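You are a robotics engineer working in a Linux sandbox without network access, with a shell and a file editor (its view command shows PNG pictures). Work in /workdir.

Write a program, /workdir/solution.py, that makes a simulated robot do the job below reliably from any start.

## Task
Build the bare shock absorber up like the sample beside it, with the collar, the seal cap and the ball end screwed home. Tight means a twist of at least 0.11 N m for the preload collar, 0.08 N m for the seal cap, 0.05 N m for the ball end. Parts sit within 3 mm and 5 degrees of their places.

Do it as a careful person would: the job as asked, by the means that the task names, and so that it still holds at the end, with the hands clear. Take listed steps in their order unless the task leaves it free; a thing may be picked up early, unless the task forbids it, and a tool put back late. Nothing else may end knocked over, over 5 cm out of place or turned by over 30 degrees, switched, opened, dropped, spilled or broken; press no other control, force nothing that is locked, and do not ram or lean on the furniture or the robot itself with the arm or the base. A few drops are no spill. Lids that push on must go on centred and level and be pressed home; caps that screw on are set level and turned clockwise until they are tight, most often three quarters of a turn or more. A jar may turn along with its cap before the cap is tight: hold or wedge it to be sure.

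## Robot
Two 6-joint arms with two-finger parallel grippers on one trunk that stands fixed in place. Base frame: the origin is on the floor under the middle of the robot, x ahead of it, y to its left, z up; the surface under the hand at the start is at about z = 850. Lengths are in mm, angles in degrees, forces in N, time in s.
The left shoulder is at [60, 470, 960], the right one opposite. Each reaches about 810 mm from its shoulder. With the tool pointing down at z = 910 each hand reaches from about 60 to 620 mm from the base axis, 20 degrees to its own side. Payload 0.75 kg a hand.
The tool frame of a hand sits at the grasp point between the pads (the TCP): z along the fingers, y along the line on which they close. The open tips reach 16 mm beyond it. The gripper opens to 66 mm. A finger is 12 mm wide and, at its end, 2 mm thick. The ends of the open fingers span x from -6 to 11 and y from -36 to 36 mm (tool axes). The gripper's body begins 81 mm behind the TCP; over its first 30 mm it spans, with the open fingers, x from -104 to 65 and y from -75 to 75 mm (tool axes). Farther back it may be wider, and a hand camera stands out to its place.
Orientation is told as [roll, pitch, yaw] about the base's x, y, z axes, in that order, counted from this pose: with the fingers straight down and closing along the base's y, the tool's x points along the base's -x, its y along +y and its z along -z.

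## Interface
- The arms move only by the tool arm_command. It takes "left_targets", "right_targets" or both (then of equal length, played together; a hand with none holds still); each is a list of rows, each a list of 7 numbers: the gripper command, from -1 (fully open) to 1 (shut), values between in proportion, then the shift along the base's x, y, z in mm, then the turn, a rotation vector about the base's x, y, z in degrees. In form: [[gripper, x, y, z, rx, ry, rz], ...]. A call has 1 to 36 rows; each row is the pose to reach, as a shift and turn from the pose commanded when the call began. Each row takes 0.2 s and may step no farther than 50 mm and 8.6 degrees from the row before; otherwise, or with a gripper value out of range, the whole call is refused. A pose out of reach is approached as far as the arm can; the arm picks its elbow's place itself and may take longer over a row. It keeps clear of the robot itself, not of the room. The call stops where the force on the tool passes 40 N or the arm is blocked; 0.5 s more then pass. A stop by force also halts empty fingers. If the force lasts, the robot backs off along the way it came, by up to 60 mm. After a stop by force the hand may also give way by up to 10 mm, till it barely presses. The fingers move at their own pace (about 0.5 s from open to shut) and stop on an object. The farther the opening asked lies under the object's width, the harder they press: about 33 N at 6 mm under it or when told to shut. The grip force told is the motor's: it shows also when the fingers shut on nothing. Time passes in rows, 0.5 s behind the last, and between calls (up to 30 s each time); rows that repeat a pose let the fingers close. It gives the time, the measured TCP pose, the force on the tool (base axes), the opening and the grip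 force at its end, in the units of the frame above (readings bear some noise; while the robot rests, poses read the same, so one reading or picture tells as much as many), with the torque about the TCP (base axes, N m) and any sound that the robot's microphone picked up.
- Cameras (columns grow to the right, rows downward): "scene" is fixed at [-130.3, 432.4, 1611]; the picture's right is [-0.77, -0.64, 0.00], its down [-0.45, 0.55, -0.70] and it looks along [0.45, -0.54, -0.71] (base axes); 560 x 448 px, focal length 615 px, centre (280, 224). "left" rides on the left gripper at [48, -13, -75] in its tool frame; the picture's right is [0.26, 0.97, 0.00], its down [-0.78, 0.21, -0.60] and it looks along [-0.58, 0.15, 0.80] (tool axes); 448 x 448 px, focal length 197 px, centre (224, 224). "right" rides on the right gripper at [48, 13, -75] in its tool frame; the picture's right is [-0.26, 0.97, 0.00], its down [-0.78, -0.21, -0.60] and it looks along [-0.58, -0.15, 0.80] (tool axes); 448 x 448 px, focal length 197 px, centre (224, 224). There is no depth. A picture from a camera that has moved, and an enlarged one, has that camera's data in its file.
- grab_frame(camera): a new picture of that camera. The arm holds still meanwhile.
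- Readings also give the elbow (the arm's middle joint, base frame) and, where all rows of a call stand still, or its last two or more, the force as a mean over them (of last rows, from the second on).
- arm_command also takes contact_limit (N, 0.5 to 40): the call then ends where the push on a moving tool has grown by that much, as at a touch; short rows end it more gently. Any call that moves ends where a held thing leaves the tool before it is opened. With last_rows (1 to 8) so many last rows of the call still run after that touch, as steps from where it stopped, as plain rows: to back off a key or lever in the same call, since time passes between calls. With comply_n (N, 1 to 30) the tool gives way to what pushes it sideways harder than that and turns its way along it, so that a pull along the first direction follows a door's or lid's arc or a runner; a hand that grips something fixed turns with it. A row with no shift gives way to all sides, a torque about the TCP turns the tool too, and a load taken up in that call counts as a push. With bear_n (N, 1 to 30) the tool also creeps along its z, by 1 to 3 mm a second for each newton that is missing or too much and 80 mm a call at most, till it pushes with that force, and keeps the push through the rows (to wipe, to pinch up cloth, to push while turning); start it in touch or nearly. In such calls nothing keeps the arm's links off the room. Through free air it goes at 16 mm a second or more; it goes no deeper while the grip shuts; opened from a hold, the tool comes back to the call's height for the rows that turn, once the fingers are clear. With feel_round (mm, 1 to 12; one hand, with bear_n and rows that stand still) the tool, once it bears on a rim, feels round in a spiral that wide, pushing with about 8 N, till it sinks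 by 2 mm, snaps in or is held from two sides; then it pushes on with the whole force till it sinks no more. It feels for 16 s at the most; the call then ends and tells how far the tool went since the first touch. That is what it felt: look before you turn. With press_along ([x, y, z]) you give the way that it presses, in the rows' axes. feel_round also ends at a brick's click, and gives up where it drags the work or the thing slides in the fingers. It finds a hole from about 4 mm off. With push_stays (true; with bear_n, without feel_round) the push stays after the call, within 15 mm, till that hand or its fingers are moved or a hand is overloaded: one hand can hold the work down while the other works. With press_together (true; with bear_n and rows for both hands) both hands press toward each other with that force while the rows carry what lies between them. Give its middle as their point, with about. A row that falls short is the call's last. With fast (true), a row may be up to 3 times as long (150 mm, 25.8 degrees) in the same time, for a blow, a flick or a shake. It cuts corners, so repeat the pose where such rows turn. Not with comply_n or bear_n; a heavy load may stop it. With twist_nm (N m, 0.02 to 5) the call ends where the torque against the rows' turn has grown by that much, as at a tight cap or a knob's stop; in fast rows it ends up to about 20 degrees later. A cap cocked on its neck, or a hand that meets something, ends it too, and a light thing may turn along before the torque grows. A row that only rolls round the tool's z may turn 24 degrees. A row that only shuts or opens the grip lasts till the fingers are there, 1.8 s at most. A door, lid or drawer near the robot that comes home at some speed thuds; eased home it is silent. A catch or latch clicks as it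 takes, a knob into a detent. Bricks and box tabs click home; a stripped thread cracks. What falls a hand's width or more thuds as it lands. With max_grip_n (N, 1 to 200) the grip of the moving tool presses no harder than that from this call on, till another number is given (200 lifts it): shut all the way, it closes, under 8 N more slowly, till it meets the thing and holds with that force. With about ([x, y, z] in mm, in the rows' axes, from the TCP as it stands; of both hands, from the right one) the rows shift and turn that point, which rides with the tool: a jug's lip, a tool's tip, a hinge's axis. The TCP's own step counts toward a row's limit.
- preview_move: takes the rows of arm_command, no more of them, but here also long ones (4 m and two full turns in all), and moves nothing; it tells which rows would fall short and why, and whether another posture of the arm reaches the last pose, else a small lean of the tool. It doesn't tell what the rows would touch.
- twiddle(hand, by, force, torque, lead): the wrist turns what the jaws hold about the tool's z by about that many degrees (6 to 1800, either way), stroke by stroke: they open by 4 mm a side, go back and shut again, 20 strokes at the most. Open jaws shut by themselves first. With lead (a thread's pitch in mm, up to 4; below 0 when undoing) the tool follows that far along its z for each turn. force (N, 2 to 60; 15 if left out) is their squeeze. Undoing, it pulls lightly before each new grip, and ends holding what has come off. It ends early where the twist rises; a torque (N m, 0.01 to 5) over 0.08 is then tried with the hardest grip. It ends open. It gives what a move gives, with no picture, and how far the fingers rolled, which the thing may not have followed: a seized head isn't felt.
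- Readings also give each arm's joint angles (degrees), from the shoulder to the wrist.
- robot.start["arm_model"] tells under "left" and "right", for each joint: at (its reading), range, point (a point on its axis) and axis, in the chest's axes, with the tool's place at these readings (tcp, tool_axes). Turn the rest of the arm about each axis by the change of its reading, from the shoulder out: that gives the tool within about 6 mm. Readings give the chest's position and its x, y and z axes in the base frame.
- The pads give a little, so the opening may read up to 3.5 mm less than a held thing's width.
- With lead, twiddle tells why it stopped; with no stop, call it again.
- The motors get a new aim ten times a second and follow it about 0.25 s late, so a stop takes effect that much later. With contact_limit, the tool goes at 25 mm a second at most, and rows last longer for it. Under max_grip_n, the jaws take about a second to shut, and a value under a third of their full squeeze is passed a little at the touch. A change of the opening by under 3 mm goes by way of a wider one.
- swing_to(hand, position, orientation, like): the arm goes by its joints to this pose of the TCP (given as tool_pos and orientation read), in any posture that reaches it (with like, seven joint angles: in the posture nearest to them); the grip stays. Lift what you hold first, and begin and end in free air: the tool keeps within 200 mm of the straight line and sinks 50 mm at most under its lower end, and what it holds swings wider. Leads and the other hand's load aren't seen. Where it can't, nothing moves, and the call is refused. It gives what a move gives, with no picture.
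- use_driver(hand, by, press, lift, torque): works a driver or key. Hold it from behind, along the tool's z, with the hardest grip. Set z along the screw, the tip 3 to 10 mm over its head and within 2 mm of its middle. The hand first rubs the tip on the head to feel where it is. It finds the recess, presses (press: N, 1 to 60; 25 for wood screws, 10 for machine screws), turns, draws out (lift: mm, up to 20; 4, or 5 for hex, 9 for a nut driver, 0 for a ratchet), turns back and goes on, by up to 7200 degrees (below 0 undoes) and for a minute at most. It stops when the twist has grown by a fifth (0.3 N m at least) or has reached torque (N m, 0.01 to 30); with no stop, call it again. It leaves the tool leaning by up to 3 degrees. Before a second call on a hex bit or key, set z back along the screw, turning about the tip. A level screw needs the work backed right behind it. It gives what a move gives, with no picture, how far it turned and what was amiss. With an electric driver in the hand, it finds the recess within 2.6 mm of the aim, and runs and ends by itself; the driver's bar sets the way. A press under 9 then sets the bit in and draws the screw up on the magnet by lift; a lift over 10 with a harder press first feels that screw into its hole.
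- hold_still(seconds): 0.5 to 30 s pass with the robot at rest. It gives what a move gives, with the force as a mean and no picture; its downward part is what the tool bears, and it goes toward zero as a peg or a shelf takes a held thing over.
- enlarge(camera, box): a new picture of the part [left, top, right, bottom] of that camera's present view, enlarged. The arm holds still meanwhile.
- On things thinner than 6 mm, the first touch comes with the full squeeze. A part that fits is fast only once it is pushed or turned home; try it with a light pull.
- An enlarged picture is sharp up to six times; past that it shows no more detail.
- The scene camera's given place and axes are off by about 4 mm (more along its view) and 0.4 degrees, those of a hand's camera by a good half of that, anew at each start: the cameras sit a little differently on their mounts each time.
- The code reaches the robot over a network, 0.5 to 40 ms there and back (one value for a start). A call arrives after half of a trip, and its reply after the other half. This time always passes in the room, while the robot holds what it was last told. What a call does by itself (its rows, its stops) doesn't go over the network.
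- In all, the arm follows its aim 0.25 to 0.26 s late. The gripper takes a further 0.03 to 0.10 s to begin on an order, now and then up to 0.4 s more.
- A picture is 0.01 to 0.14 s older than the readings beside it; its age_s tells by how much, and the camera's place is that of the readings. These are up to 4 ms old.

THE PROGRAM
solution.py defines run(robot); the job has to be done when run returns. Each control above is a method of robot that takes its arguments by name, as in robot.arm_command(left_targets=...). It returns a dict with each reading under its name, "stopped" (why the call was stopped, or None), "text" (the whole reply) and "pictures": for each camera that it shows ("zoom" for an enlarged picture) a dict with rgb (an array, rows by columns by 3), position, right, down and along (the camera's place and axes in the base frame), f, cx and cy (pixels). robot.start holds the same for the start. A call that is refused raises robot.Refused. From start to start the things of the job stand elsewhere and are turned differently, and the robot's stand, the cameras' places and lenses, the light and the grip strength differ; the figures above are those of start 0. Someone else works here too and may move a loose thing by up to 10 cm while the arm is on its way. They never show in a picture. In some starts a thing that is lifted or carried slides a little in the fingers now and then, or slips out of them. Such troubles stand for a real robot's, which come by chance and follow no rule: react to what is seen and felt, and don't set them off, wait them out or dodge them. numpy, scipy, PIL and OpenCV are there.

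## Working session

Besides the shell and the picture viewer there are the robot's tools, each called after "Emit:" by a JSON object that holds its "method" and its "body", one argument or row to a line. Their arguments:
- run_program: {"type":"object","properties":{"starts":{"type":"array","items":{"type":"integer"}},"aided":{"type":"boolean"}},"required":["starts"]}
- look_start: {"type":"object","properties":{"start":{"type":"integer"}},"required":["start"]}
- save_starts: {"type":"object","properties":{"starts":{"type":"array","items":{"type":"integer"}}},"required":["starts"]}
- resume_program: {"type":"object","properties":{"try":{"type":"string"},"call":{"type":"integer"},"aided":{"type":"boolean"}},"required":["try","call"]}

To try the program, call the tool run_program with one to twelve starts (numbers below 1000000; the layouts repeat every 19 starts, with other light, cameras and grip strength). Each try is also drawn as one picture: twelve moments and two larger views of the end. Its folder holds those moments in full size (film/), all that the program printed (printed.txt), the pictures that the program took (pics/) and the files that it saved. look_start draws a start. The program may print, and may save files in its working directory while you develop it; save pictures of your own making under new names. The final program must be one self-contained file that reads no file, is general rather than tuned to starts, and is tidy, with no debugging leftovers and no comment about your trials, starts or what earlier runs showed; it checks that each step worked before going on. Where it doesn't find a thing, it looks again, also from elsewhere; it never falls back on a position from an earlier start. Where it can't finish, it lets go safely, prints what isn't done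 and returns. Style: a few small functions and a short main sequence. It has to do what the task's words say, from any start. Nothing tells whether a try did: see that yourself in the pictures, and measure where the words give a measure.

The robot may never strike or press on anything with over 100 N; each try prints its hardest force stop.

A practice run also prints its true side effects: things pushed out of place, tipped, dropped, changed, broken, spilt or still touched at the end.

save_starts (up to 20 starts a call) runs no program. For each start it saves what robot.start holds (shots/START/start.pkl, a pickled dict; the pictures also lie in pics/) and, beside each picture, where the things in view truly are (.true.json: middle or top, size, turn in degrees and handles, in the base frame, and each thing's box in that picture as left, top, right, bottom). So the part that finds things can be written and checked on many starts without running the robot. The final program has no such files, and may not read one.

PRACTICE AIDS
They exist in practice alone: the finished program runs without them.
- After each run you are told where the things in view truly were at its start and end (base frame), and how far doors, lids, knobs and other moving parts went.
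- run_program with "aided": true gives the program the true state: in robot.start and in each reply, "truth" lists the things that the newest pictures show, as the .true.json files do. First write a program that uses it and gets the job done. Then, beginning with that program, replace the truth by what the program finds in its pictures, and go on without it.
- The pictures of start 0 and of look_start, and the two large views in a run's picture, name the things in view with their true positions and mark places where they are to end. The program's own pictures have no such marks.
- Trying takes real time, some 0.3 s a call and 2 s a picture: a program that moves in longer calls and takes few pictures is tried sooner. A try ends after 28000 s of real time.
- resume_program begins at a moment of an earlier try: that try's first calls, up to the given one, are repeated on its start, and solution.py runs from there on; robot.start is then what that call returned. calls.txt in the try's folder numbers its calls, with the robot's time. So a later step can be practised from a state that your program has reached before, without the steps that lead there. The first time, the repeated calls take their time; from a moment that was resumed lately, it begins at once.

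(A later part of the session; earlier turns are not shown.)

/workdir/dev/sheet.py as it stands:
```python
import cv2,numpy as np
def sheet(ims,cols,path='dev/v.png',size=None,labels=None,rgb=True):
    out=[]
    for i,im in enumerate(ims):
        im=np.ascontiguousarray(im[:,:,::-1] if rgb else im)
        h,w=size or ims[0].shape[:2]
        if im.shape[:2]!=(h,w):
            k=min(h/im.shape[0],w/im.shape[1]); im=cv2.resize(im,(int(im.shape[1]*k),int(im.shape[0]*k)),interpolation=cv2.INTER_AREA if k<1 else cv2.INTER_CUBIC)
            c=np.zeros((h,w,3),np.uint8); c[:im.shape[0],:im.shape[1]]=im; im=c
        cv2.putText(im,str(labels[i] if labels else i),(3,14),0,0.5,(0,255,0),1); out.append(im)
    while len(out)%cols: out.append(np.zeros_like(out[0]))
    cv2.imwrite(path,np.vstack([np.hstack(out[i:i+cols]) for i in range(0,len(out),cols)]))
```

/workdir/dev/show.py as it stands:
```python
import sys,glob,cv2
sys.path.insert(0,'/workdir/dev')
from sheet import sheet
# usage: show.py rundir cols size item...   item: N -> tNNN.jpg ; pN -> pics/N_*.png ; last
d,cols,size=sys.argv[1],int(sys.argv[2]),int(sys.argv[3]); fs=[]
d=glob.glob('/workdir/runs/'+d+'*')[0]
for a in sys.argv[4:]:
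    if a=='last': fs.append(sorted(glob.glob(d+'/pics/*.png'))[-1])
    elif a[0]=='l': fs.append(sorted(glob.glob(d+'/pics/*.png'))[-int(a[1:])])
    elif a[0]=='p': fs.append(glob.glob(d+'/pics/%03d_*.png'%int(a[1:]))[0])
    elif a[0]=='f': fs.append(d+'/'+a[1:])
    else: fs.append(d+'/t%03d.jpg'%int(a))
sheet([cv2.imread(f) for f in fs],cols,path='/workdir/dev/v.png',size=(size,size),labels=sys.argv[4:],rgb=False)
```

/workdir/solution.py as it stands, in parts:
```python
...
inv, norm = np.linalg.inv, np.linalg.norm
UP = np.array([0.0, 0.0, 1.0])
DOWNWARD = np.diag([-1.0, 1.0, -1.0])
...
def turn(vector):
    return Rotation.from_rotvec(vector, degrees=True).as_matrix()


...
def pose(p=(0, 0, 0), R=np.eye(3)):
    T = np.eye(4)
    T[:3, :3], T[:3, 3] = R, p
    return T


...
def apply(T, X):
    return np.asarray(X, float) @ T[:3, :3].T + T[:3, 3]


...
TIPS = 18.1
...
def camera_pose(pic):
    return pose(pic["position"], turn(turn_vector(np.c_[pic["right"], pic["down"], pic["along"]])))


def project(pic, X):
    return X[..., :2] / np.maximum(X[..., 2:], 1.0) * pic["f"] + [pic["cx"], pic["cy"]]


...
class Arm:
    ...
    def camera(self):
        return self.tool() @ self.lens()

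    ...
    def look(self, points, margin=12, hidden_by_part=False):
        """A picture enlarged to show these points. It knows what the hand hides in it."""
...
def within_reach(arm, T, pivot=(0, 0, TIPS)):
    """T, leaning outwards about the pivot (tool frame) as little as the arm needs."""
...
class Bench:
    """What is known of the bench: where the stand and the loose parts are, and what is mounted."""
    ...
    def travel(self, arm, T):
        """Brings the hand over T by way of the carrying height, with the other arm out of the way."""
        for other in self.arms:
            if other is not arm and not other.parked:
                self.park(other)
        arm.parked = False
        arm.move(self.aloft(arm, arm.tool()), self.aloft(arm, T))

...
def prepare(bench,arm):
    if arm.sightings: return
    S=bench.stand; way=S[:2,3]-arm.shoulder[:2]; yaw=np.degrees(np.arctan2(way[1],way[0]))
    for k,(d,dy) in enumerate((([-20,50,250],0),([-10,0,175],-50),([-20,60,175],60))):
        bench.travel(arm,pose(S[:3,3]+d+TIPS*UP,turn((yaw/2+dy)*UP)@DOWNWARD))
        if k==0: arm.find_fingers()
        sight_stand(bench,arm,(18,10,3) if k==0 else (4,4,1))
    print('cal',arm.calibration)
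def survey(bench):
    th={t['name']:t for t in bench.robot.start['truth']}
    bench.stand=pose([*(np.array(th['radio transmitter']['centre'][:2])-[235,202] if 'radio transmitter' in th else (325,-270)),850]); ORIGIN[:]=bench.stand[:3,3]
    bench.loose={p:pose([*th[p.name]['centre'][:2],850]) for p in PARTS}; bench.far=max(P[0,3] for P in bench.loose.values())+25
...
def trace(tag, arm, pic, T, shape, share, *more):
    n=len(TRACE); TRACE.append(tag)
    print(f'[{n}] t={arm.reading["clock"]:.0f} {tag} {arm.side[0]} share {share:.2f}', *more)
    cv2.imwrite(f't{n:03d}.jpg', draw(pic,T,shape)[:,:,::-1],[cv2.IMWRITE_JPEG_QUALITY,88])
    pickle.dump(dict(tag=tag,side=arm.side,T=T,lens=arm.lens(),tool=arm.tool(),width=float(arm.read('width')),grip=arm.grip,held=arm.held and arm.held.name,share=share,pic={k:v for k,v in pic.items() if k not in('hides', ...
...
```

```bash
cd /workdir && grep -n "tight\|GRASP\|STROKES" runs/013_start2/printed.txt | cut -c1-200; grep -n -B6 "tight" runs/013_start2/printed.txt | grep turned | cut -c1-200; head -c 1500 runs/013_start9/calls.txt
```

```text
1:GRASP preload collar 4.949744752543369 left -60 -8.0 True
7:GRASP preload collar 1.9497447525433689 left -60 -8.0 True
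19:STROKES 0 62.93327028359892 -207.06672971640108
51:tight tips [-0.08  0.22 40.01] tilt 0.2 F [-2.  0. -2.] Mz 0.24 lag6 -0.4 w 27.4 33.7 ([325.0, 130.0, 889.0], -18.0, 0)
52:tight tips [-0.08  0.22 40.11] tilt 0.2 F [-2.  1. -1.] Mz 0.48 lag6 -0.8 w 27.7 33.3 ([325.0, 130.0, 889.0], -18.0, 0)
53:tight tips [-0.18  0.11 40.12] tilt 0.2 F [-2. -0. -1.] Mz 0.49 lag6 -0.6 w 27.7 33.3 ([325.0, 130.0, 889.0], -18.0, 0)
54:tight tips [-0.17  0.01 40.22] tilt 0.2 F [-2.  0.  0.] Mz 0.44 lag6 -0.9 w 27.7 33.3 ([325.0, 130.0, 889.0], -18.0, 0)
55:tight tips [-0.11 -0.   40.2 ] tilt 0.2 F [-2.  1. -1.] Mz 0.39 lag6 -0.8 w 27.7 33.1 ([325.0, 130.0, 889.0], -18.0, 0)
56:tight tips [ 0.25  0.34 40.34] tilt 0.1 F [-4.  2. -1.] Mz 0.3 lag6 -0.6 w 27.4 33.0 ([325.0, 130.0, 889.0], -18.0, 0)
57:tight tips [-0.41 -0.1  40.1 ] tilt 0.3 F [-3.  2. -0.] Mz 0.58 lag6 -1.0 w 27.2 32.7 ([325.0, 130.0, 889.0], -18.0, 0)
61:GRASP spacer ring 2.7315464757253793 left 20 -8.0 True
76:GRASP seal cap 0.03631351844496457 left -40 -0.0 True
88:STROKES 0 102.93327028359892 -207.06672971640108
118:tight tips [-0.01 -0.12 83.04] tilt 0.2 F [ 3. -5.  1.] Mz 0.14 lag6 -0.2 w 17.6 32.8 ([325.0, 130.0, 936.0], 40.0, 0)
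119:tight tips [-0.12  0.   83.14] tilt 0.2 F [ 2. -4. -1.] Mz 0.15 lag6 -0.6 w 17.6 32.6 ([325.0, 130.0, 936.0], 40.0, 0)
120:tight tips [-0.12  0.11 83.14] tilt 0.2 F [ 1. -4.  1.] Mz 0.21 lag6 -0.5 w 17.6 32.8 ([325.0, 130.0, 936.0], 40.0, 0)
121:tight tips [-0.12  0.   83.14] tilt 0.2 F [ 2. -4.  1.] Mz 0.32 lag6 -0.6 w 17.6 33.0 ([325.0, 130.0, 936.0], 40.0, 0)
122:tight tips [-0.   -0.33 83.14] tilt 0.3 F [ 2. -5.  0.] Mz 0.4 lag6 -0.8 w 17.6 32.9 ([325.0, 130.0, 936.0], 40.0, 0)
123:tight tips [ 0.09 -1.2  83.22] tilt 0.4 F [ 3. -7. -0.] Mz 0.43 lag6 -1.0 w 17.6 32.7 ([325.0, 130.0, 936.0], 40.0, 0)
124:tight tips [-0.65 -3.34 83.25] tilt 0.7 F [ 4. -9. -1.] Mz 0.27 lag6 -0.4 w 17.4 33.4 ([325.0, 130.0, 936.0], 40.0, 0)
128:GRASP bump stop 0.6684662652146877 left -70 -8.0 True
143:GRASP shock spring 10.545523115400774 left -140 23.999999999999993 True
46-turned 1147 tips [-4.76  0.36 39.55] tilt 1.1 F [-1. -1.  7.] Mz 0.2 lag6 -0.2 w 26.9 11.9 ([325.0, 130.0, 889.0], -18.0, 0)
47-turned 1215 tips [-0.83  2.18 38.3 ] tilt 0.6 F [ 1. -2.  7.] Mz 0.12 lag6 -0.4 w 27.7 12.0 ([325.0, 130.0, 889.0], -17.0, 0)
48-turned 1282 tips [ 1.18  1.15 38.71] tilt 0.2 F [ 1. -1.  3.] Mz 0.21 lag6 -0.6 w 27.4 11.6 ([325.0, 130.0, 889.0], -18.0, 0)
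49-turned 1350 tips [ 0.78 -0.55 39.33] tilt 0.6 F [ 3. -4.  4.] Mz 0.31 lag6 -0.5 w 28.0 13.5 ([325.0, 130.0, 889.0], -18.0, 0)
112-turned 992 tips [ 0.31  0.06 83.54] tilt 0.4 F [ 2. -3.  5.] Mz 0.13 lag6 -0.1 w 18.2 13.0 ([325.0, 130.0, 936.0], 133.0, 0)
113-turned 1054 tips [ 0.43 -0.4  83.33] tilt 0.5 F [ 2. -0.  4.] Mz 0.09 lag6 -0.3 w 18.2 12.9 ([325.0, 130.0, 936.0], 71.0, 0)
114-turned 1116 tips [-0.43  1.11 82.35] tilt 0.2 F [0. 1. 5.] Mz 0.19 lag6 -0.7 w 18.2 12.0 ([325.0, 130.0, 936.0], 44.0, 0)
115-turned 1178 tips [ 7.6   5.59 81.84] tilt 0.9 F [ 5. -2.  3.] Mz 0.13 lag6 -0.3 w 12.6 13.6 ([325.0, 130.0, 936.0], 40.0, 0)
116-turned 1240 tips [12.04 -6.52 83.05] tilt 2.8 F [ 13. -14.   0.] Mz 0.18 lag6 -0.3 w 0.0 25.8 ([325.0, 130.0, 936.0], 40.0, 0)
1 1.8 s arm_command
2 4.7 s arm_command
3 4.8 s enlarge
4 5.2 s enlarge
5 8.4 s arm_command
6 8.4 s enlarge
7 14.3 s arm_command
8 14.4 s enlarge
9 22.2 s arm_command
10 22.2 s grab_frame
11 24.0 s arm_command
12 24.0 s enlarge
13 25.6 s arm_command
14 26.6 s arm_command
15 27.5 s arm_command
16 28.4 s arm_command
17 29.6 s arm_command
18 34.4 s arm_command
19 34.5 s enlarge
20 35.4 s enlarge
21 37.2 s arm_command
22 39.0 s arm_command
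23 39.9 s arm_command
24 40.9 s arm_command
25 41.8 s arm_command
26 43.0 s arm_command
27 43.9 s arm_command
28 44.9 s arm_command
29 45.8 s arm_command
30 46.7 s arm_command
31 47.7 s arm_command
32 48.6 s arm_command
33 50.2 s arm_command
34 50.2 s enlarge
35 52.7 s arm_command
36 54.5 s arm_command
37 55.8 s arm_command
38 60.4 s arm_command
39 61.4 s arm_command
40 62.3 s arm_command
41 63.7 s arm_command
42 64.6 s arm_command
43 66.0 s arm_command
44 67.3 s arm_command
45 68.6 s arm_command
46 70.0 s arm_command
47 71.1 s arm_command
48 74.3 s arm_command
49 75.2 s arm_command
50 76.2 s arm_command
51 77.1 s arm_command
52 78.1 s arm_command
53 79.0 s arm_command
54 80.0 s arm_command
55 80.9 s arm_command
56 81.8 s arm_command
57 83.2 s arm_command
58 84.2 s arm_command
59 86.0 s arm_command
60 87.3 s arm_command
61 88.7 s arm_command
62 90.0 s arm_command
63 91.2 s arm_command
64 94.3 s arm_command
65 95.3 s arm_command
66 96.2 s arm_command
67 97.6 s arm_command
68 98.5 s arm_command
69 99.8 s arm_command
70 101.2 s arm_command
71 102.
```

```bash
cd /workdir && cut -c1-420 runs/008_start9/printed.txt | tail -22; grep -n "twiddle\|twist_nm" runs/00[89]*/solution.py runs/01[01]*9/solution.py | cut -c1-220
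```

```text
right_orientation: [0.1, 1.0, -0.2]
right_force: [0.0, -0.7, 0.4]
right_mean force: [0.02, -0.09, -0.09]
right_wrist_torque: [0.0, 0.0, 0.02]
right_width: 65.9
right_grip_force: 0.0
right_joint angles: [0.0, -18.9, 0.0, 90.9, 0.1, 109.1, 0.2]
right_elbow: [18.8, -470.0, 1262.9]
chest position: [-0.0, 0.0, 960.0]
chest axes: [[1.0, 0.0, 0.0], [0.0, 1.0, 0.0], [0.0, 0.0, 1.0]]
fingers rolled: 141.0
strokes: 4
twiddle tool [368.61  77.18 909.27] tilt 2.6 F [ 3.9 -3.7  1.1] M [ 0.11 -0.01  0.07] w 65.7 0.1 stop None ([375.0, 80.0, 891.0], 133.0, 0) ['fingers rolled: 54.0', 'strokes: 3']
[  48.7   34.1    0.    68.7    5.4   81.3 -173.3]
twiddle tool [366.06  74.87 910.9 ] tilt 2.9 F [-3.   3.3  0.4] M [ 0.   -0.1   0.08] w 65.9 0.1 stop None ([375.0, 80.0, 891.0], 133.0, 0) ['fingers rolled: 3.0', 'strokes: 3']
[  49.3   34.4    0.    67.9    4.7   82.3 -174.8]
twiddle tool [367.75  77.99 909.33] tilt 3.1 F [-0.2  0.8 -0.3] M [ 0.   -0.08  0.07] w 65.7 0.1 stop None ([375.0, 80.0, 891.0], 97.0, 0) ['fingers rolled: 34.0', 'strokes: 3']
[  49.3   34.2    0.    68.5    3.9   82.  -154.2]
twiddle tool [370.49  77.67 912.29] tilt 2.0 F [ 2.  -2.5  0.5] M [ 0.06  0.06 -0.08] w 65.9 0.1 stop the twist at the wrist rose to the torque asked for ([375.0, 80.0, 891.0], 82.0, 0) ['fingers rolled: 13.0', 'strokes: 2', 'stopped: the twist at the wrist rose to the torque asked for']
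[49.  33.7  0.  68.8  4.1 81.2 13.1]
twiddle tool [370.08  77.75 910.39] tilt 1.9 F [ 1.2 -0.8  0. ] M [0.01 0.06 0.08] w 42.4 0.1 stop None ([375.0, 80.0, 890.0], 84.0, 0) ['fingers rolled: 360.0', 'strokes: 4']
[49.  33.7  0.  69.3  4.1 80.6 15.3]
runs/008_start9/solution.py:559:        say(arm,robot.twiddle(hand='left',by=360,force=15,torque=0.14,lead=1.0),part.name,'twiddle'); print(arm.read('joint angles'))
runs/009_start9/solution.py:569:            roll(arm,-110,8,twist_nm=0.2); tell(arm,part.name,'turned')
runs/011_start9/solution.py:576:        stopped=arm.roll(-210,twist_nm=part.tight*1.3); tell(arm,part.name,'turned')
runs/011_start9/solution.py:579:            arm.roll(-28,1,twist_nm=part.tight*1.6); tell(arm,part.name,'tightened')
```

```bash
cd /workdir && python3 dev/show.py 013_start9 4 400 19 21 24 33 35 38 47 49 50 52 40 42
```

```text
(no output)
```

View /workdir/dev/v.png

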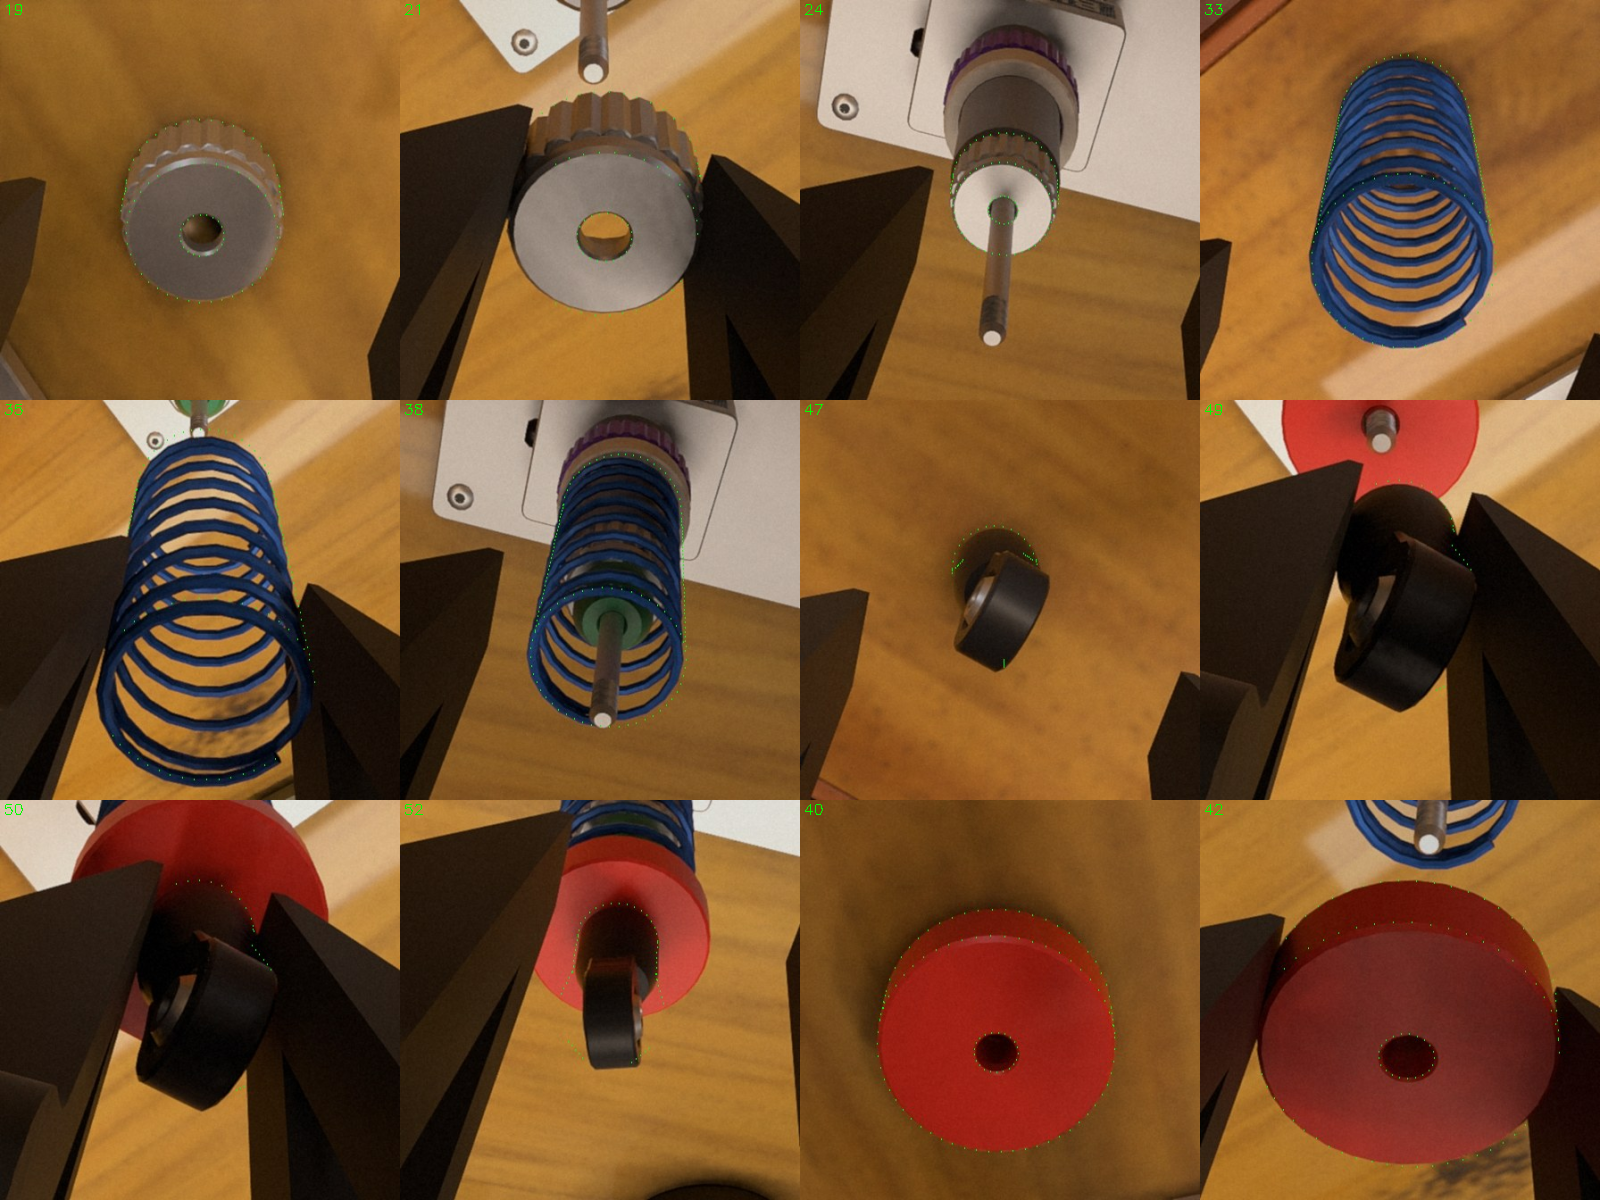

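```bash
cd /workdir && cat dev/fitgen.py dev/show.py dev/layouts.py; python3 - <<'E'
import json,glob
t=json.load(open(sorted(glob.glob('shots/9/pics/*scene*.true.json'))[0]))
t=t['things'] if isinstance(t,dict) else t
for x in t: print({k:v for k,v in x.items() if k not in('box',)})
E
```

```text
from trk import *
def joint_fit(views,model,P,free,sigma,widths,psig=3.):
    """views: list of dict(pics,T,arg); model(P,eye,arg)->(E, visible mask). refines P and poses"""
    T0=[v['T'].copy() for v in views]; P0=dict(P)
    for it,w in enumerate(widths):
        rows=[];rs=[];sc=[]; n=len(free)+6*len(views)
        for k,v in enumerate(views):
            T=v['T']; eye=inv(T)[:3,3]
            for pic,arg in zip(v['pics'],v['args']):
                E,vis=model(P,eye,arg); uv=project(pic,apply(T,E[:,:3])); vis=vis&((uv>4)&(uv<444)).all(1)
                X,uv,nn=in_picture(pic,T,E[vis]); C=apply(T,X); width=max(1.5,w*pic['f']/np.median(C[:,2]))
                off,stg=nearest_edges(pic,uv,nn,width); ok=stg>3
                g=(np.c_[nn,-(nn*C[:,:2]).sum(1)/C[:,2]]*pic['f']/C[:,2:])@T[:3,:3]; A=np.zeros((len(X),n))
                A[:,len(free)+6*k:len(free)+6*k+6]=np.c_[g,np.cross(X,g)*np.pi/180]
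                for j,key in enumerate(free): A[:,j]=((model({**P,key:P[key]+.01},eye,arg)[0][vis,:3]-X)*g).sum(1)/.01
                rows.append(A[ok]);rs.append(off[ok]);sc.append(np.full(ok.sum(),.3*width))
        A=np.vstack(rows);r=np.concatenate(rs);sc=np.concatenate(sc); x=np.zeros(n)
        pr=1/np.r_[[psig]*len(free),np.tile(sigma,len(views))]**2; back=np.r_[[P0[k]-P[k] for k in free],np.concatenate([untwist(inv(v['T'])@t) for v,t in zip(views,T0)])]
        for _ in range(8):
            W=1/(1+((r-A@x)/sc)**2)**2/(2*sc)**2; x=np.linalg.solve(A.T@(A*W[:,None])+np.diag(pr),A.T@(W*r)+pr*back)
        for j,key in enumerate(free): P[key]+=x[j]
        for k,v in enumerate(views): v['T']=v['T']@twist(x[len(free)+6*k:len(free)+6*k+6])
    print('median res',np.median(abs(r-A@x)).round(2),{k:round(float(v),2) for k,v in P.items()})
    return [untwist(inv(t)@v['T']) for v,t in zip(views,T0)]
import sys,glob,cv2
sys.path.insert(0,'/workdir/dev')
from sheet import sheet
# usage: show.py rundir cols size item...   item: N -> tNNN.jpg ; pN -> pics/N_*.png ; last
d,cols,size=sys.argv[1],int(sys.argv[2]),int(sys.argv[3]); fs=[]
d=glob.glob('/workdir/runs/'+d+'*')[0]
for a in sys.argv[4:]:
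    if a=='last': fs.append(sorted(glob.glob(d+'/pics/*.png'))[-1])
    elif a[0]=='l': fs.append(sorted(glob.glob(d+'/pics/*.png'))[-int(a[1:])])
    elif a[0]=='p': fs.append(glob.glob(d+'/pics/%03d_*.png'%int(a[1:]))[0])
    elif a[0]=='f': fs.append(d+'/'+a[1:])
    else: fs.append(d+'/t%03d.jpg'%int(a))
sheet([cv2.imread(f) for f in fs],cols,path='/workdir/dev/v.png',size=(size,size),labels=sys.argv[4:],rgb=False)
import json,glob,numpy as np,pickle
names=['preload collar','spacer ring','seal cap','bump stop','shock spring','spring cup','ball end']
rough=json.load(open('/workdir/dev/rough.json'))
def things(s):
    th={}
    for f in glob.glob(f'/workdir/shots/{s}/pics/*.true.json')+glob.glob(f'/workdir/shots/{s}/*.true.json'):
        d=json.load(open(f)); d=d if isinstance(d,list) else d.get('things',d)
        for t in d: th[t['name']]=t
    return th
def stand(s):
    th=things(s)
    for n,o in (('radio transmitter',(235,202)),('yellow-ringed spare front wheel',(185,70)),('tyre truer',(275,-100))):
        if n in th: return np.array(th[n]['centre'][:2])-o
    return np.array((375,-120.))
if __name__=='__main__':
    allrel={}
    for s in range(19):
        th=things(s); ref=stand(s)
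        print(s,ref,' '.join('(%4d,%4d)'%tuple(np.array(th[n]['centre'][:2])-ref) if n in th else '(   ?,   ?)' for n in names))
        for n,t in th.items():
            if n not in names and s!=7: allrel.setdefault(n,[]).append((*(np.array(t['centre'])-[*ref,850]),*t.get('size',[0,0,0]),t.get('yaw',0) or 0))
    for n,v in allrel.items():
        v=np.array(v,float); 
        if np.hypot(*np.median(v,0)[:2])<480: print(n,len(v),np.median(v,0).round(),np.ptp(v,0).round()[[0,1,6]])
    print(list(things(7)))
{'name': 'bump stop', 'centre': [397.0, 284.0, 855.0], 'size': [13.0, 13.0, 11.0], 'yaw': -76.0, 'tilt': 0, 'foot_top_z': [850.0, 861.0]}
{'name': 'spacer ring', 'centre': [484.0, 315.0, 854.0], 'size': [27.0, 27.0, 8.0], 'yaw': 92.0, 'tilt': 0, 'foot_top_z': [850.0, 858.0]}
{'name': 'shock spring', 'centre': [283.0, 75.0, 882.0], 'size': [24.0, 24.0, 65.0], 'yaw': 12.0, 'tilt': 0, 'foot_top_z': [850.0, 915.0]}
{'name': 'spring cup', 'centre': [349.0, 255.0, 856.0], 'size': [27.0, 27.0, 12.0], 'yaw': 106.0, 'tilt': 0, 'foot_top_z': [850.0, 862.0]}
{'name': 'preload collar', 'centre': [475.0, 200.0, 854.0], 'size': [28.0, 28.0, 9.0], 'yaw': -85.0, 'tilt': 0, 'foot_top_z': [850.0, 859.0]}
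{'name': 'seal cap', 'centre': [438.0, 96.0, 856.0], 'size': [19.0, 19.0, 12.0], 'yaw': -163.0, 'tilt': 0, 'foot_top_z': [850.0, 861.0]}
{'name': 'ball end', 'centre': [296.0, 145.0, 864.0], 'size': [14.0, 11.0, 28.0], 'yaw': 4.0, 'tilt': 0, 'foot_top_z': [850.0, 878.0]}
{'name': 'transmitter power switch', 'centre': [607.0, 317.0, 1042.0], 'handles': [[607.0, 317.0, 1043.0]], 'moves': 'slides', 'axis': [0.0, -1.0, 0.0], 'now': 0.0, 'shut_open': [0.0, 8.0]}
{'name': 'steering wheel', 'centre': [566.0, 256.0, 1002.0], 'handles': [[565.0, 256.0, 1002.0]], 'moves': 'turns', 'axis': [1.0, 0.0, 0.0], 'pivot': [580.0, 256.0, 1002.0], 'now': 0.0, 'shut_open': [0.0, 35.0]}
{'name': 'steering trim knob', 'centre': [607.0, 268.0, 1043.0], 'handles': [[607.0, 268.0, 1045.0]], 'moves': 'turns', 'axis': [0.0, 0.0, -1.0], 'pivot': [607.0, 268.0, 1036.0], 'now': -0.0, 'shut_open': [-90.0, 90.0]}
{'name': 'throttle trigger', 'centre': [610.0, 309.0, 951.0], 'handles': [[610.0, 312.0, 945.0]], 'moves': 'turns', 'axis': [-1.0, 0.0, 0.0], 'pivot': [610.0, 306.0, 972.0], 'now': -0.0, 'shut_open': [0.0, 24.0]}
{'name': 'radio transmitter', 'centre': [610.0, 282.0, 966.0], 'size': [134.0, 76.0, 232.0], 'yaw': -90.0, 'tilt': 0, 'foot_top_z': [850.0, 1082.0]}
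{'name': 'charging lead plug', 'centre': [565.0, 577.0, 853.0], 'size': [14.0, 6.0, 20.0], 'yaw': 0.0, 'tilt': 90, 'foot_top_z': [850.0, 856.0]}
{'name': 'red charging lead', 'centre': [623.0, 485.0, 853.0], 'corners': [[721.0, 527.0, 864.0], [562.0, 567.0, 853.0], [573.0, 458.0, 852.0], [646.0, 436.0, 852.0]], 'top_z': 864.0}
{'name': 'black charging lead', 'centre': [626.0, 492.0, 854.0], 'corners': [[722.0, 534.0, 864.0], [569.0, 567.0, 853.0], [580.0, 458.0, 852.0], [647.0, 444.0, 852.0]], 'top_z': 864.0}
{'name': 'yellow-ringed spare front wheel', 'centre': [560.0, 150.0, 867.0], 'size': [69.0, 69.0, 35.0], 'yaw': -90.0, 'tilt': 0, 'foot_top_z': [850.0, 885.0]}
```

```bash
cd /workdir && python3 dev/show.py 013_start9 4 400 5 7 10 12 14 17 26 28 31 && cp dev/v.png dev/v1.png
```

```text
(no output)
```

View /workdir/dev/v1.png

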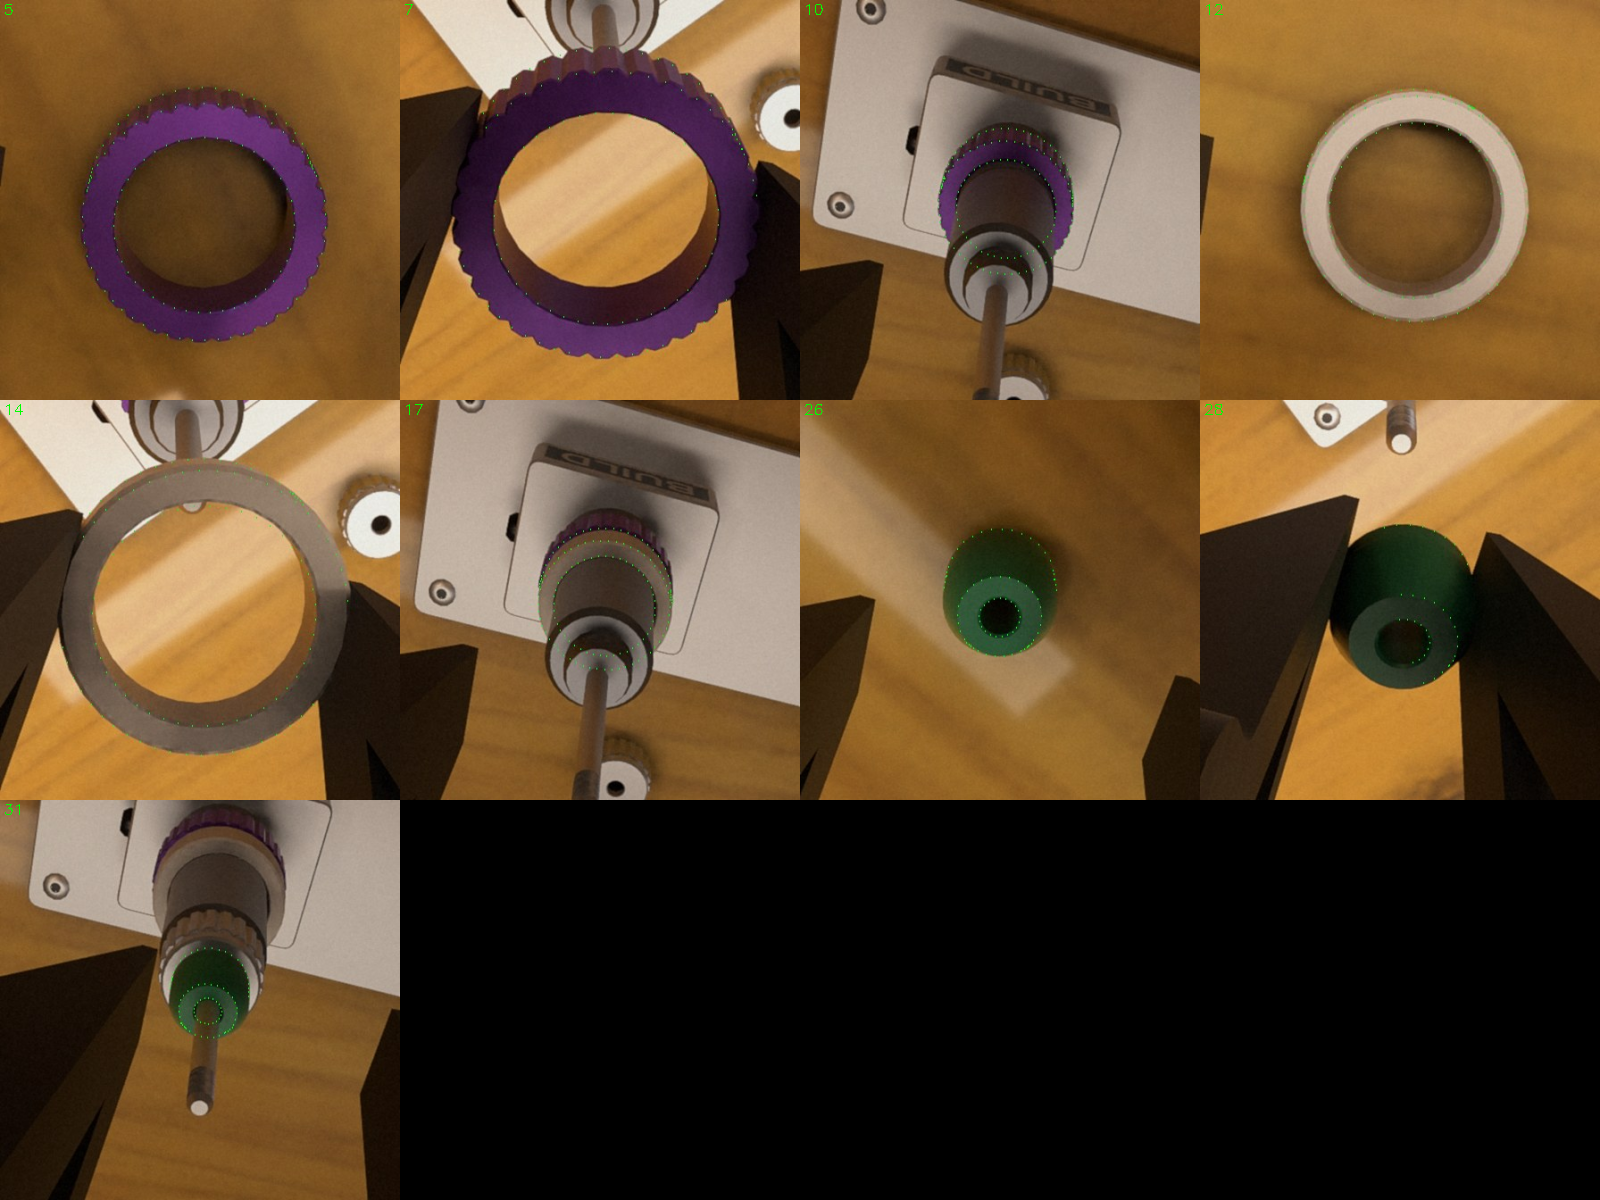

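```bash
cd /workdir && cat dev/sheet.py && python3 - <<'E'
import sys,glob,cv2,pickle
sys.path.insert(0,'dev')
from sheet import sheet
ims=[];lab=[]
for s in (3,7,15,24):
    st=pickle.load(open(f'shots/{s}/start.pkl','rb'))
    for c in ('scene','left','right'):
        ims.append(st['pictures'][c]['rgb']); lab.append(f'{s} {c}')
    print(s,st['left_tool_pos'],st['right_tool_pos'],st['pictures']['scene']['position'])
sheet(ims,3,path='dev/v.png',size=(500,420),labels=lab)
E
python3 dev/layouts.py | head -40
```

```text
import cv2,numpy as np
def sheet(ims,cols,path='dev/v.png',size=None,labels=None,rgb=True):
    out=[]
    for i,im in enumerate(ims):
        im=np.ascontiguousarray(im[:,:,::-1] if rgb else im)
        h,w=size or ims[0].shape[:2]
        if im.shape[:2]!=(h,w):
            k=min(h/im.shape[0],w/im.shape[1]); im=cv2.resize(im,(int(im.shape[1]*k),int(im.shape[0]*k)),interpolation=cv2.INTER_AREA if k<1 else cv2.INTER_CUBIC)
            c=np.zeros((h,w,3),np.uint8); c[:im.shape[0],:im.shape[1]]=im; im=c
        cv2.putText(im,str(labels[i] if labels else i),(3,14),0,0.5,(0,255,0),1); out.append(im)
    while len(out)%cols: out.append(np.zeros_like(out[0]))
    cv2.imwrite(path,np.vstack([np.hstack(out[i:i+cols]) for i in range(0,len(out),cols)]))
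3 [284.3, 212.0, 1120.7] [275.1, -87.7, 1119.2] [ 557.4  787.5 2018.3]
7 [300.3, 469.8, 1156.3] [325.7, -301.1, 1173.8] [ 303.7  669.6 1704.6]
15 [396.3, 469.6, 1115.4] [332.0, -471.9, 1121.7] [-275.7 -334.8 1792.6]
24 [309.3, 173.3, 1119.9] [278.8, -77.3, 1119.3] [ 519.  -360.9 1650.3]
0 [325.  30.] (   9,-195) ( 115, -64) (  46, 196) (  -7, 182) (  18, -94) ( -60,  61) ( -89,  10)
1 [325. 130.] ( 121,-117) (  83,  76) ( -58, 146) ( -64,-141) (  62, -50) (  80, 284) ( -14, -77)
2 [325. 130.] (  21,-192) ( -68, 128) (  25, 235) ( -67,-210) ( 105,  35) (  22,-105) ( -98,-156)
3 [325. 130.] (  75,  28) (  48, 318) (  56, 179) ( -33,-228) ( -75, -76) ( -26, 213) (  84,-186)
4 [325. 130.] ( 129,-106) (  -5,-101) ( 128, -15) (  79, -44) ( -17,-163) (  84, 109) (  20,-205)
5 [425.  30.] ( 128, -12) (  90, 146) (  80, 192) ( -55, 107) (  36,-108) ( -67, 312) ( -76, -15)
6 [325. 130.] ( -11, -88) (  48, 212) ( 121, -60) ( 111,  -5) (  98,-174) ( 104, 251) ( -75, -32)
7 [ 375. -120.] ( 102,   9) ( -15, 220) (  72,  68) (  93,-100) (  56,  -5) (  23, 275) ( -60,  80)
8 [325.  30.] ( -81,  49) (  78,  74) (   8, 305) ( -92, 147) ( 121,-218) (  21, 206) ( -25, 146)
9 [375.  80.] ( 100, 120) ( 109, 235) (  63,  16) (  22, 204) ( -92,  -5) ( -26, 175) ( -79,  65)
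10 [375.  80.] ( 128, -34) (  61, 303) (  -1, 286) ( -49,-155) (  36, -82) (  83, 147) ( -79,  41)
11 [325.  30.] (  82, -51) ( -74, 128) (  76,  95) ( -22, 223) (  37,-210) ( -26, 299) ( -84,  -5)
12 [425. 130.] (  22,-130) (  44, 173) ( 103, 164) ( -37,-115) (  28,-220) ( -66, 203) (  35, -70)
13 [425. 130.] ( 120, -10) ( 126,-105) ( -35, 170) ( -81,  53) ( -11,-246) (  -5, 291) ( -84,  13)
14 [375. -20.] (  68,  69) (  -9, 236) ( 123, 264) ( -55,  64) ( -28, -90) ( -50, 153) (  52, -61)
15 [ 375. -120.] (  10,-213) (-124, -78) ( -48,-232) ( -77,  17) (  22, -58) (  15,-130) (-123,-204)
16 [375. -20.] (  69, -79) (  50, 324) (  80, 119) ( -85,  91) ( -15,-126) ( 118, -24) ( -58,-194)
17 [375. -20.] (  22,-139) ( -56, 244) ( 101, 111) ( -74,   3) (  74, -74) ( -69, 346) ( -79,-115)
18 [375. 130.] ( 105,-186) ( -65, 159) ( -26, 220) (  84, 110) (  53,-224) ( 126,  -4) ( -45,-102)
steering wheel 17 [191. 176. 152.   0.   0.   0.   0.] [0. 0. 0.]
steering trim knob 17 [232. 188. 193.   0.   0.   0.   0.] [0. 0. 0.]
transmitter power switch 15 [232. 237. 192.   0.   0.   0.   0.] [0. 0. 0.]
radio transmitter 16 [235. 202. 116. 134.  76. 232. -90.] [0. 0. 0.]
truing lever 17 [251. -77. 155.   0.   0.   0.   0.] [ 50. 150.   0.]
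yellow-ringed spare front wheel 17 [185.  70.  17.  69.  69.  35. -90.] [0. 0. 0.]
truer switch 9 [219. -26.  40.   0.   0.   0.   0.] [0. 0. 0.]
truer arbor 14 [ 258. -100.   70.    0.    0.    0.    0.] [ 50. 150.   0.]
sanding block 13 [ 215. -295.   15.  110.   62.   30.    0.] [ 50. 150.   0.]
tyre truer 5 [ 275. -100.   60.  190.  150.  120.  -90.] [0. 0. 0.]
throttle trigger 1 [235. 229. 101.   0.   0.   0.   0.] [0. 0. 0.]
charging lead plug 2 [165. 422.   3.  14.   6.  20.   0.] [ 50. 150.   0.]
red charging lead 1 [248. 405.   3.   0.   0.   0.   0.] [0. 0. 0.]
pack C connector 1 [131. 459.  29.   0.   0.   0.   0.] [0. 0. 0.]
['bump stop', 'spacer ring', 'shock spring', 'spring cup', 'preload collar', 'seal cap', 'ball end', 'truing lever', 'pack C connector', 'battery pack', 'truer arbor', 'charging lead plug', 'truer switch', 'sanding block']
```

View /workdir/dev/v.png

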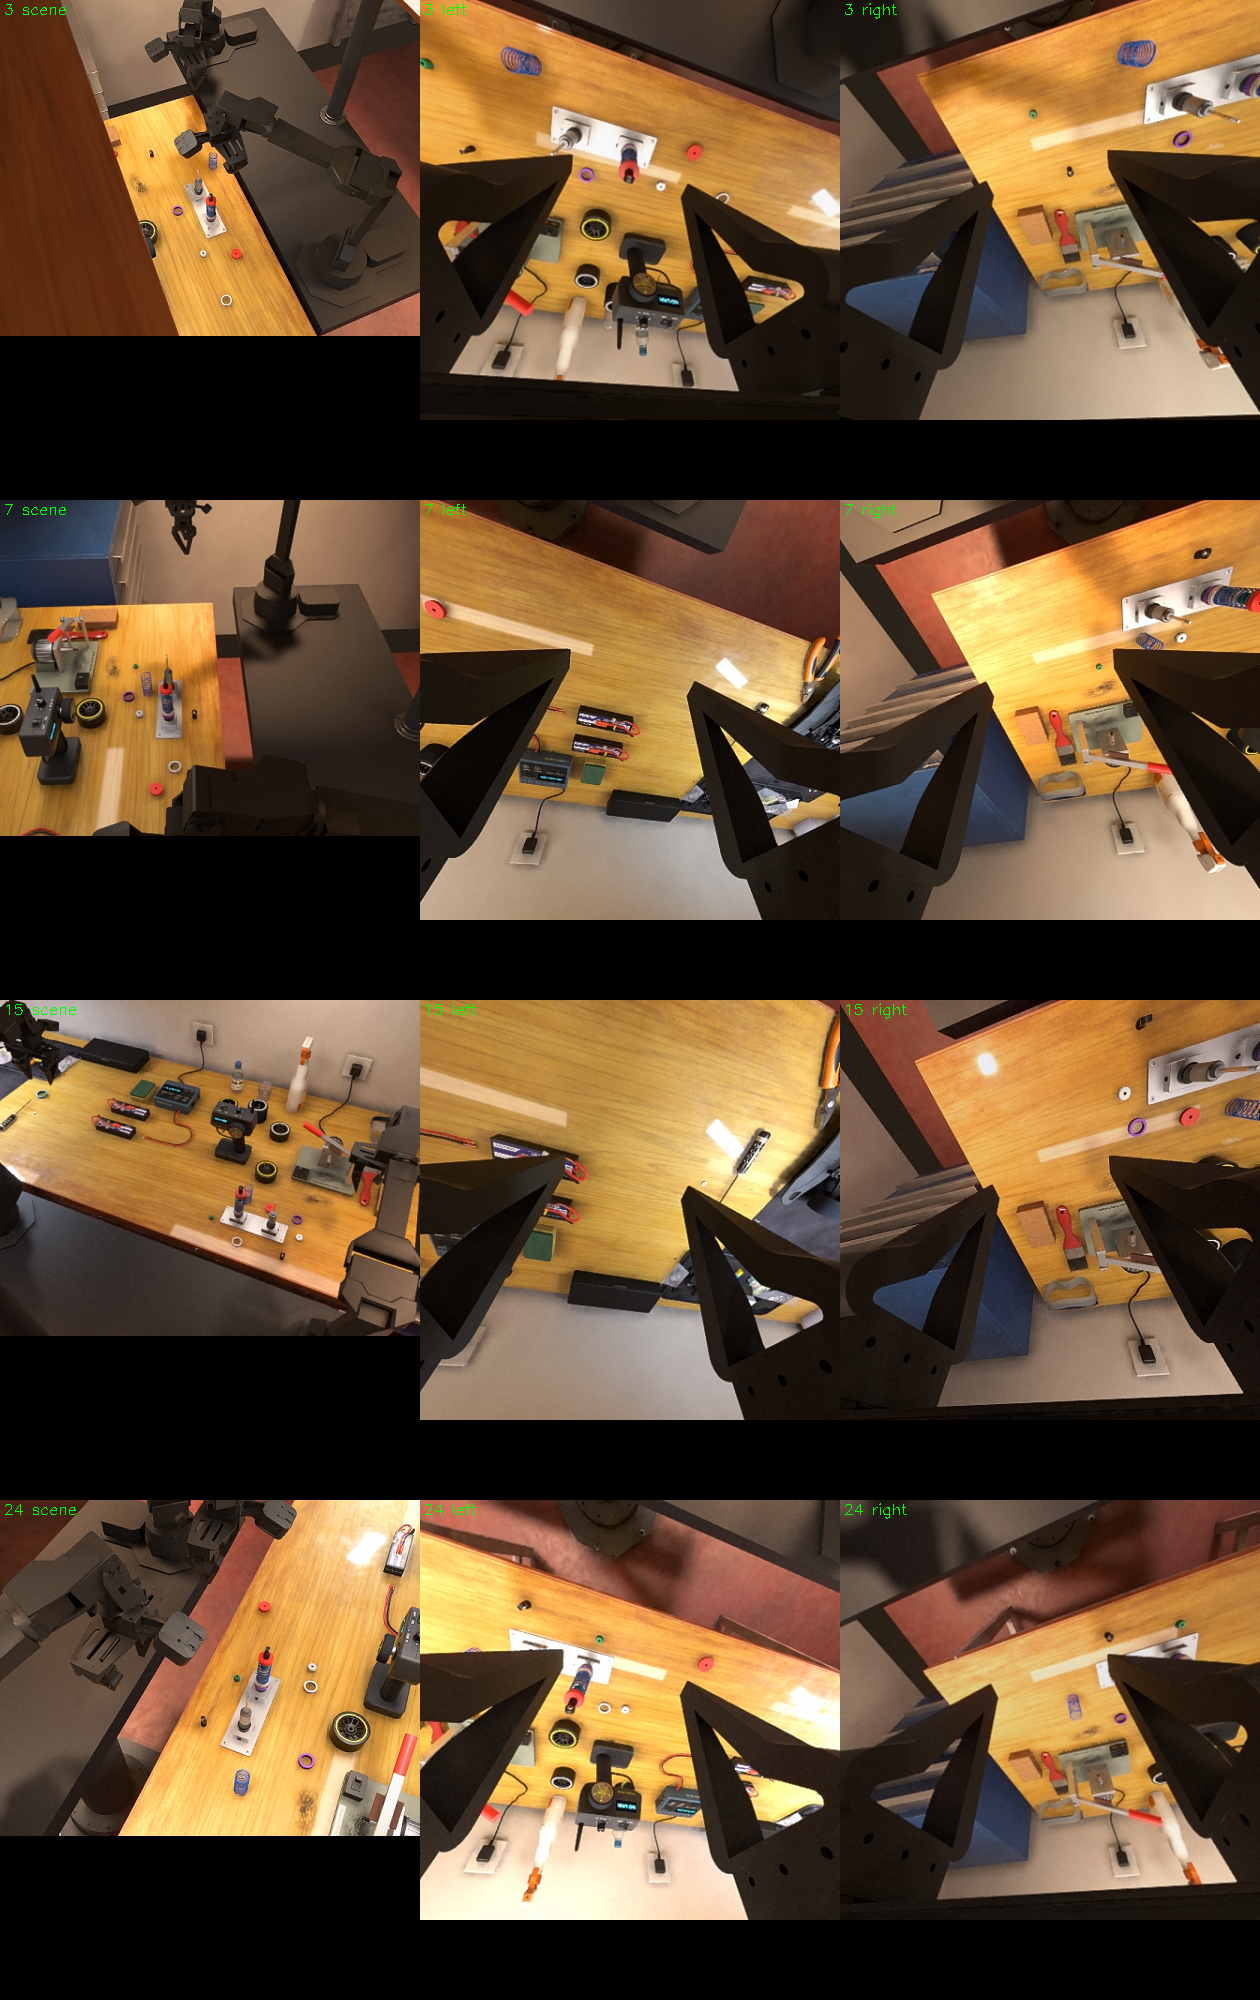

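```bash
cd /workdir && cat mk.sh
cat > src/exp2.py <<'E'
def lookout(arm, target, height, aside=0):
    way=target-arm.shoulder; yaw=np.degrees(np.arctan2(way[1],way[0]))
    T=pose(target,turn(yaw/2*UP)@turn([aside,0,0])@DOWNWARD)@pose([0,0,-height-TIPS])
    return within_reach(arm,T,(0,0,height+TIPS))
def run(robot):
    bench=Bench(robot); survey(bench); S=bench.stand
    th={t['name']:t for t in robot.start['truth']}
    pickle.dump(dict(stand=S,truth=th),open('truth.pkl','wb'))
    sc=robot.start['pictures']['scene']; C=camera_pose(sc)
    uv=project(sc,apply(inv(C)@S,[[-32,-47,0],[32,-47,0],[-32,142,0],[32,142,0],[0,0,140],[0,95,150]])); lo,hi=uv.min(0)-15,uv.max(0)+15; size=int((hi-lo).max()); l,t=(int(a) for a in np.clip((lo+hi-size)/2,0,[560-size,448-size]))
    pic=robot.enlarge(camera='scene',box=[l,t,l+size,t+size])['pictures']['zoom']
    trace('scene',bench.arms[0],pic,inv(C)@S,stand_shape,0)
    arm=min(bench.arms,key=lambda a:norm(a.shoulder-S[:3,3])); prepare(bench,arm)
    for y in (-180,0,180,320):
        target=apply(S,[10,y,0])
        arm=min(bench.arms,key=lambda a:norm(a.shoulder-target)+150*(not a.sightings)); prepare(bench,arm)
        bench.travel(arm,lookout(arm,target,250))
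        pic=arm.look(target+[[120,0,0],[-120,0,0],[0,120,0],[0,-120,0]],6)
        trace('tile',arm,pic,inv(arm.camera())@S,stand_shape,0)
        for part,P in bench.loose.items():
            E=inv(arm.camera())@P; uv=project(robot.start['pictures'][arm.side],E[:3,3])
            if norm(P[:3,3]-target)<260 and 15<uv[0]<433 and 15<uv[1]<190:
                pic=arm.look(apply(P,[[0,0,0],[0,0,part.height]]))
                trace('far '+part.name,arm,pic,E@pose(R=turn(th[part.name]['yaw']*UP)),part.shape,0)
    print('\n'*12)
E
cat src/{a_geometry,b_shapes,c_vision,d_arm,e_plan,f_bench,g_see,z_dev,exp2}.py > solution.py; python3 -c "import solution"
```

```text
#!/bin/bash
cd /workdir; cat src/a_geometry.py src/b_shapes.py src/c_vision.py src/d_arm.py src/e_plan.py src/f_bench.py src/g_see.py src/h_job.py src/z_dev.py "$@" > solution.py; python3 -c "import solution"
```

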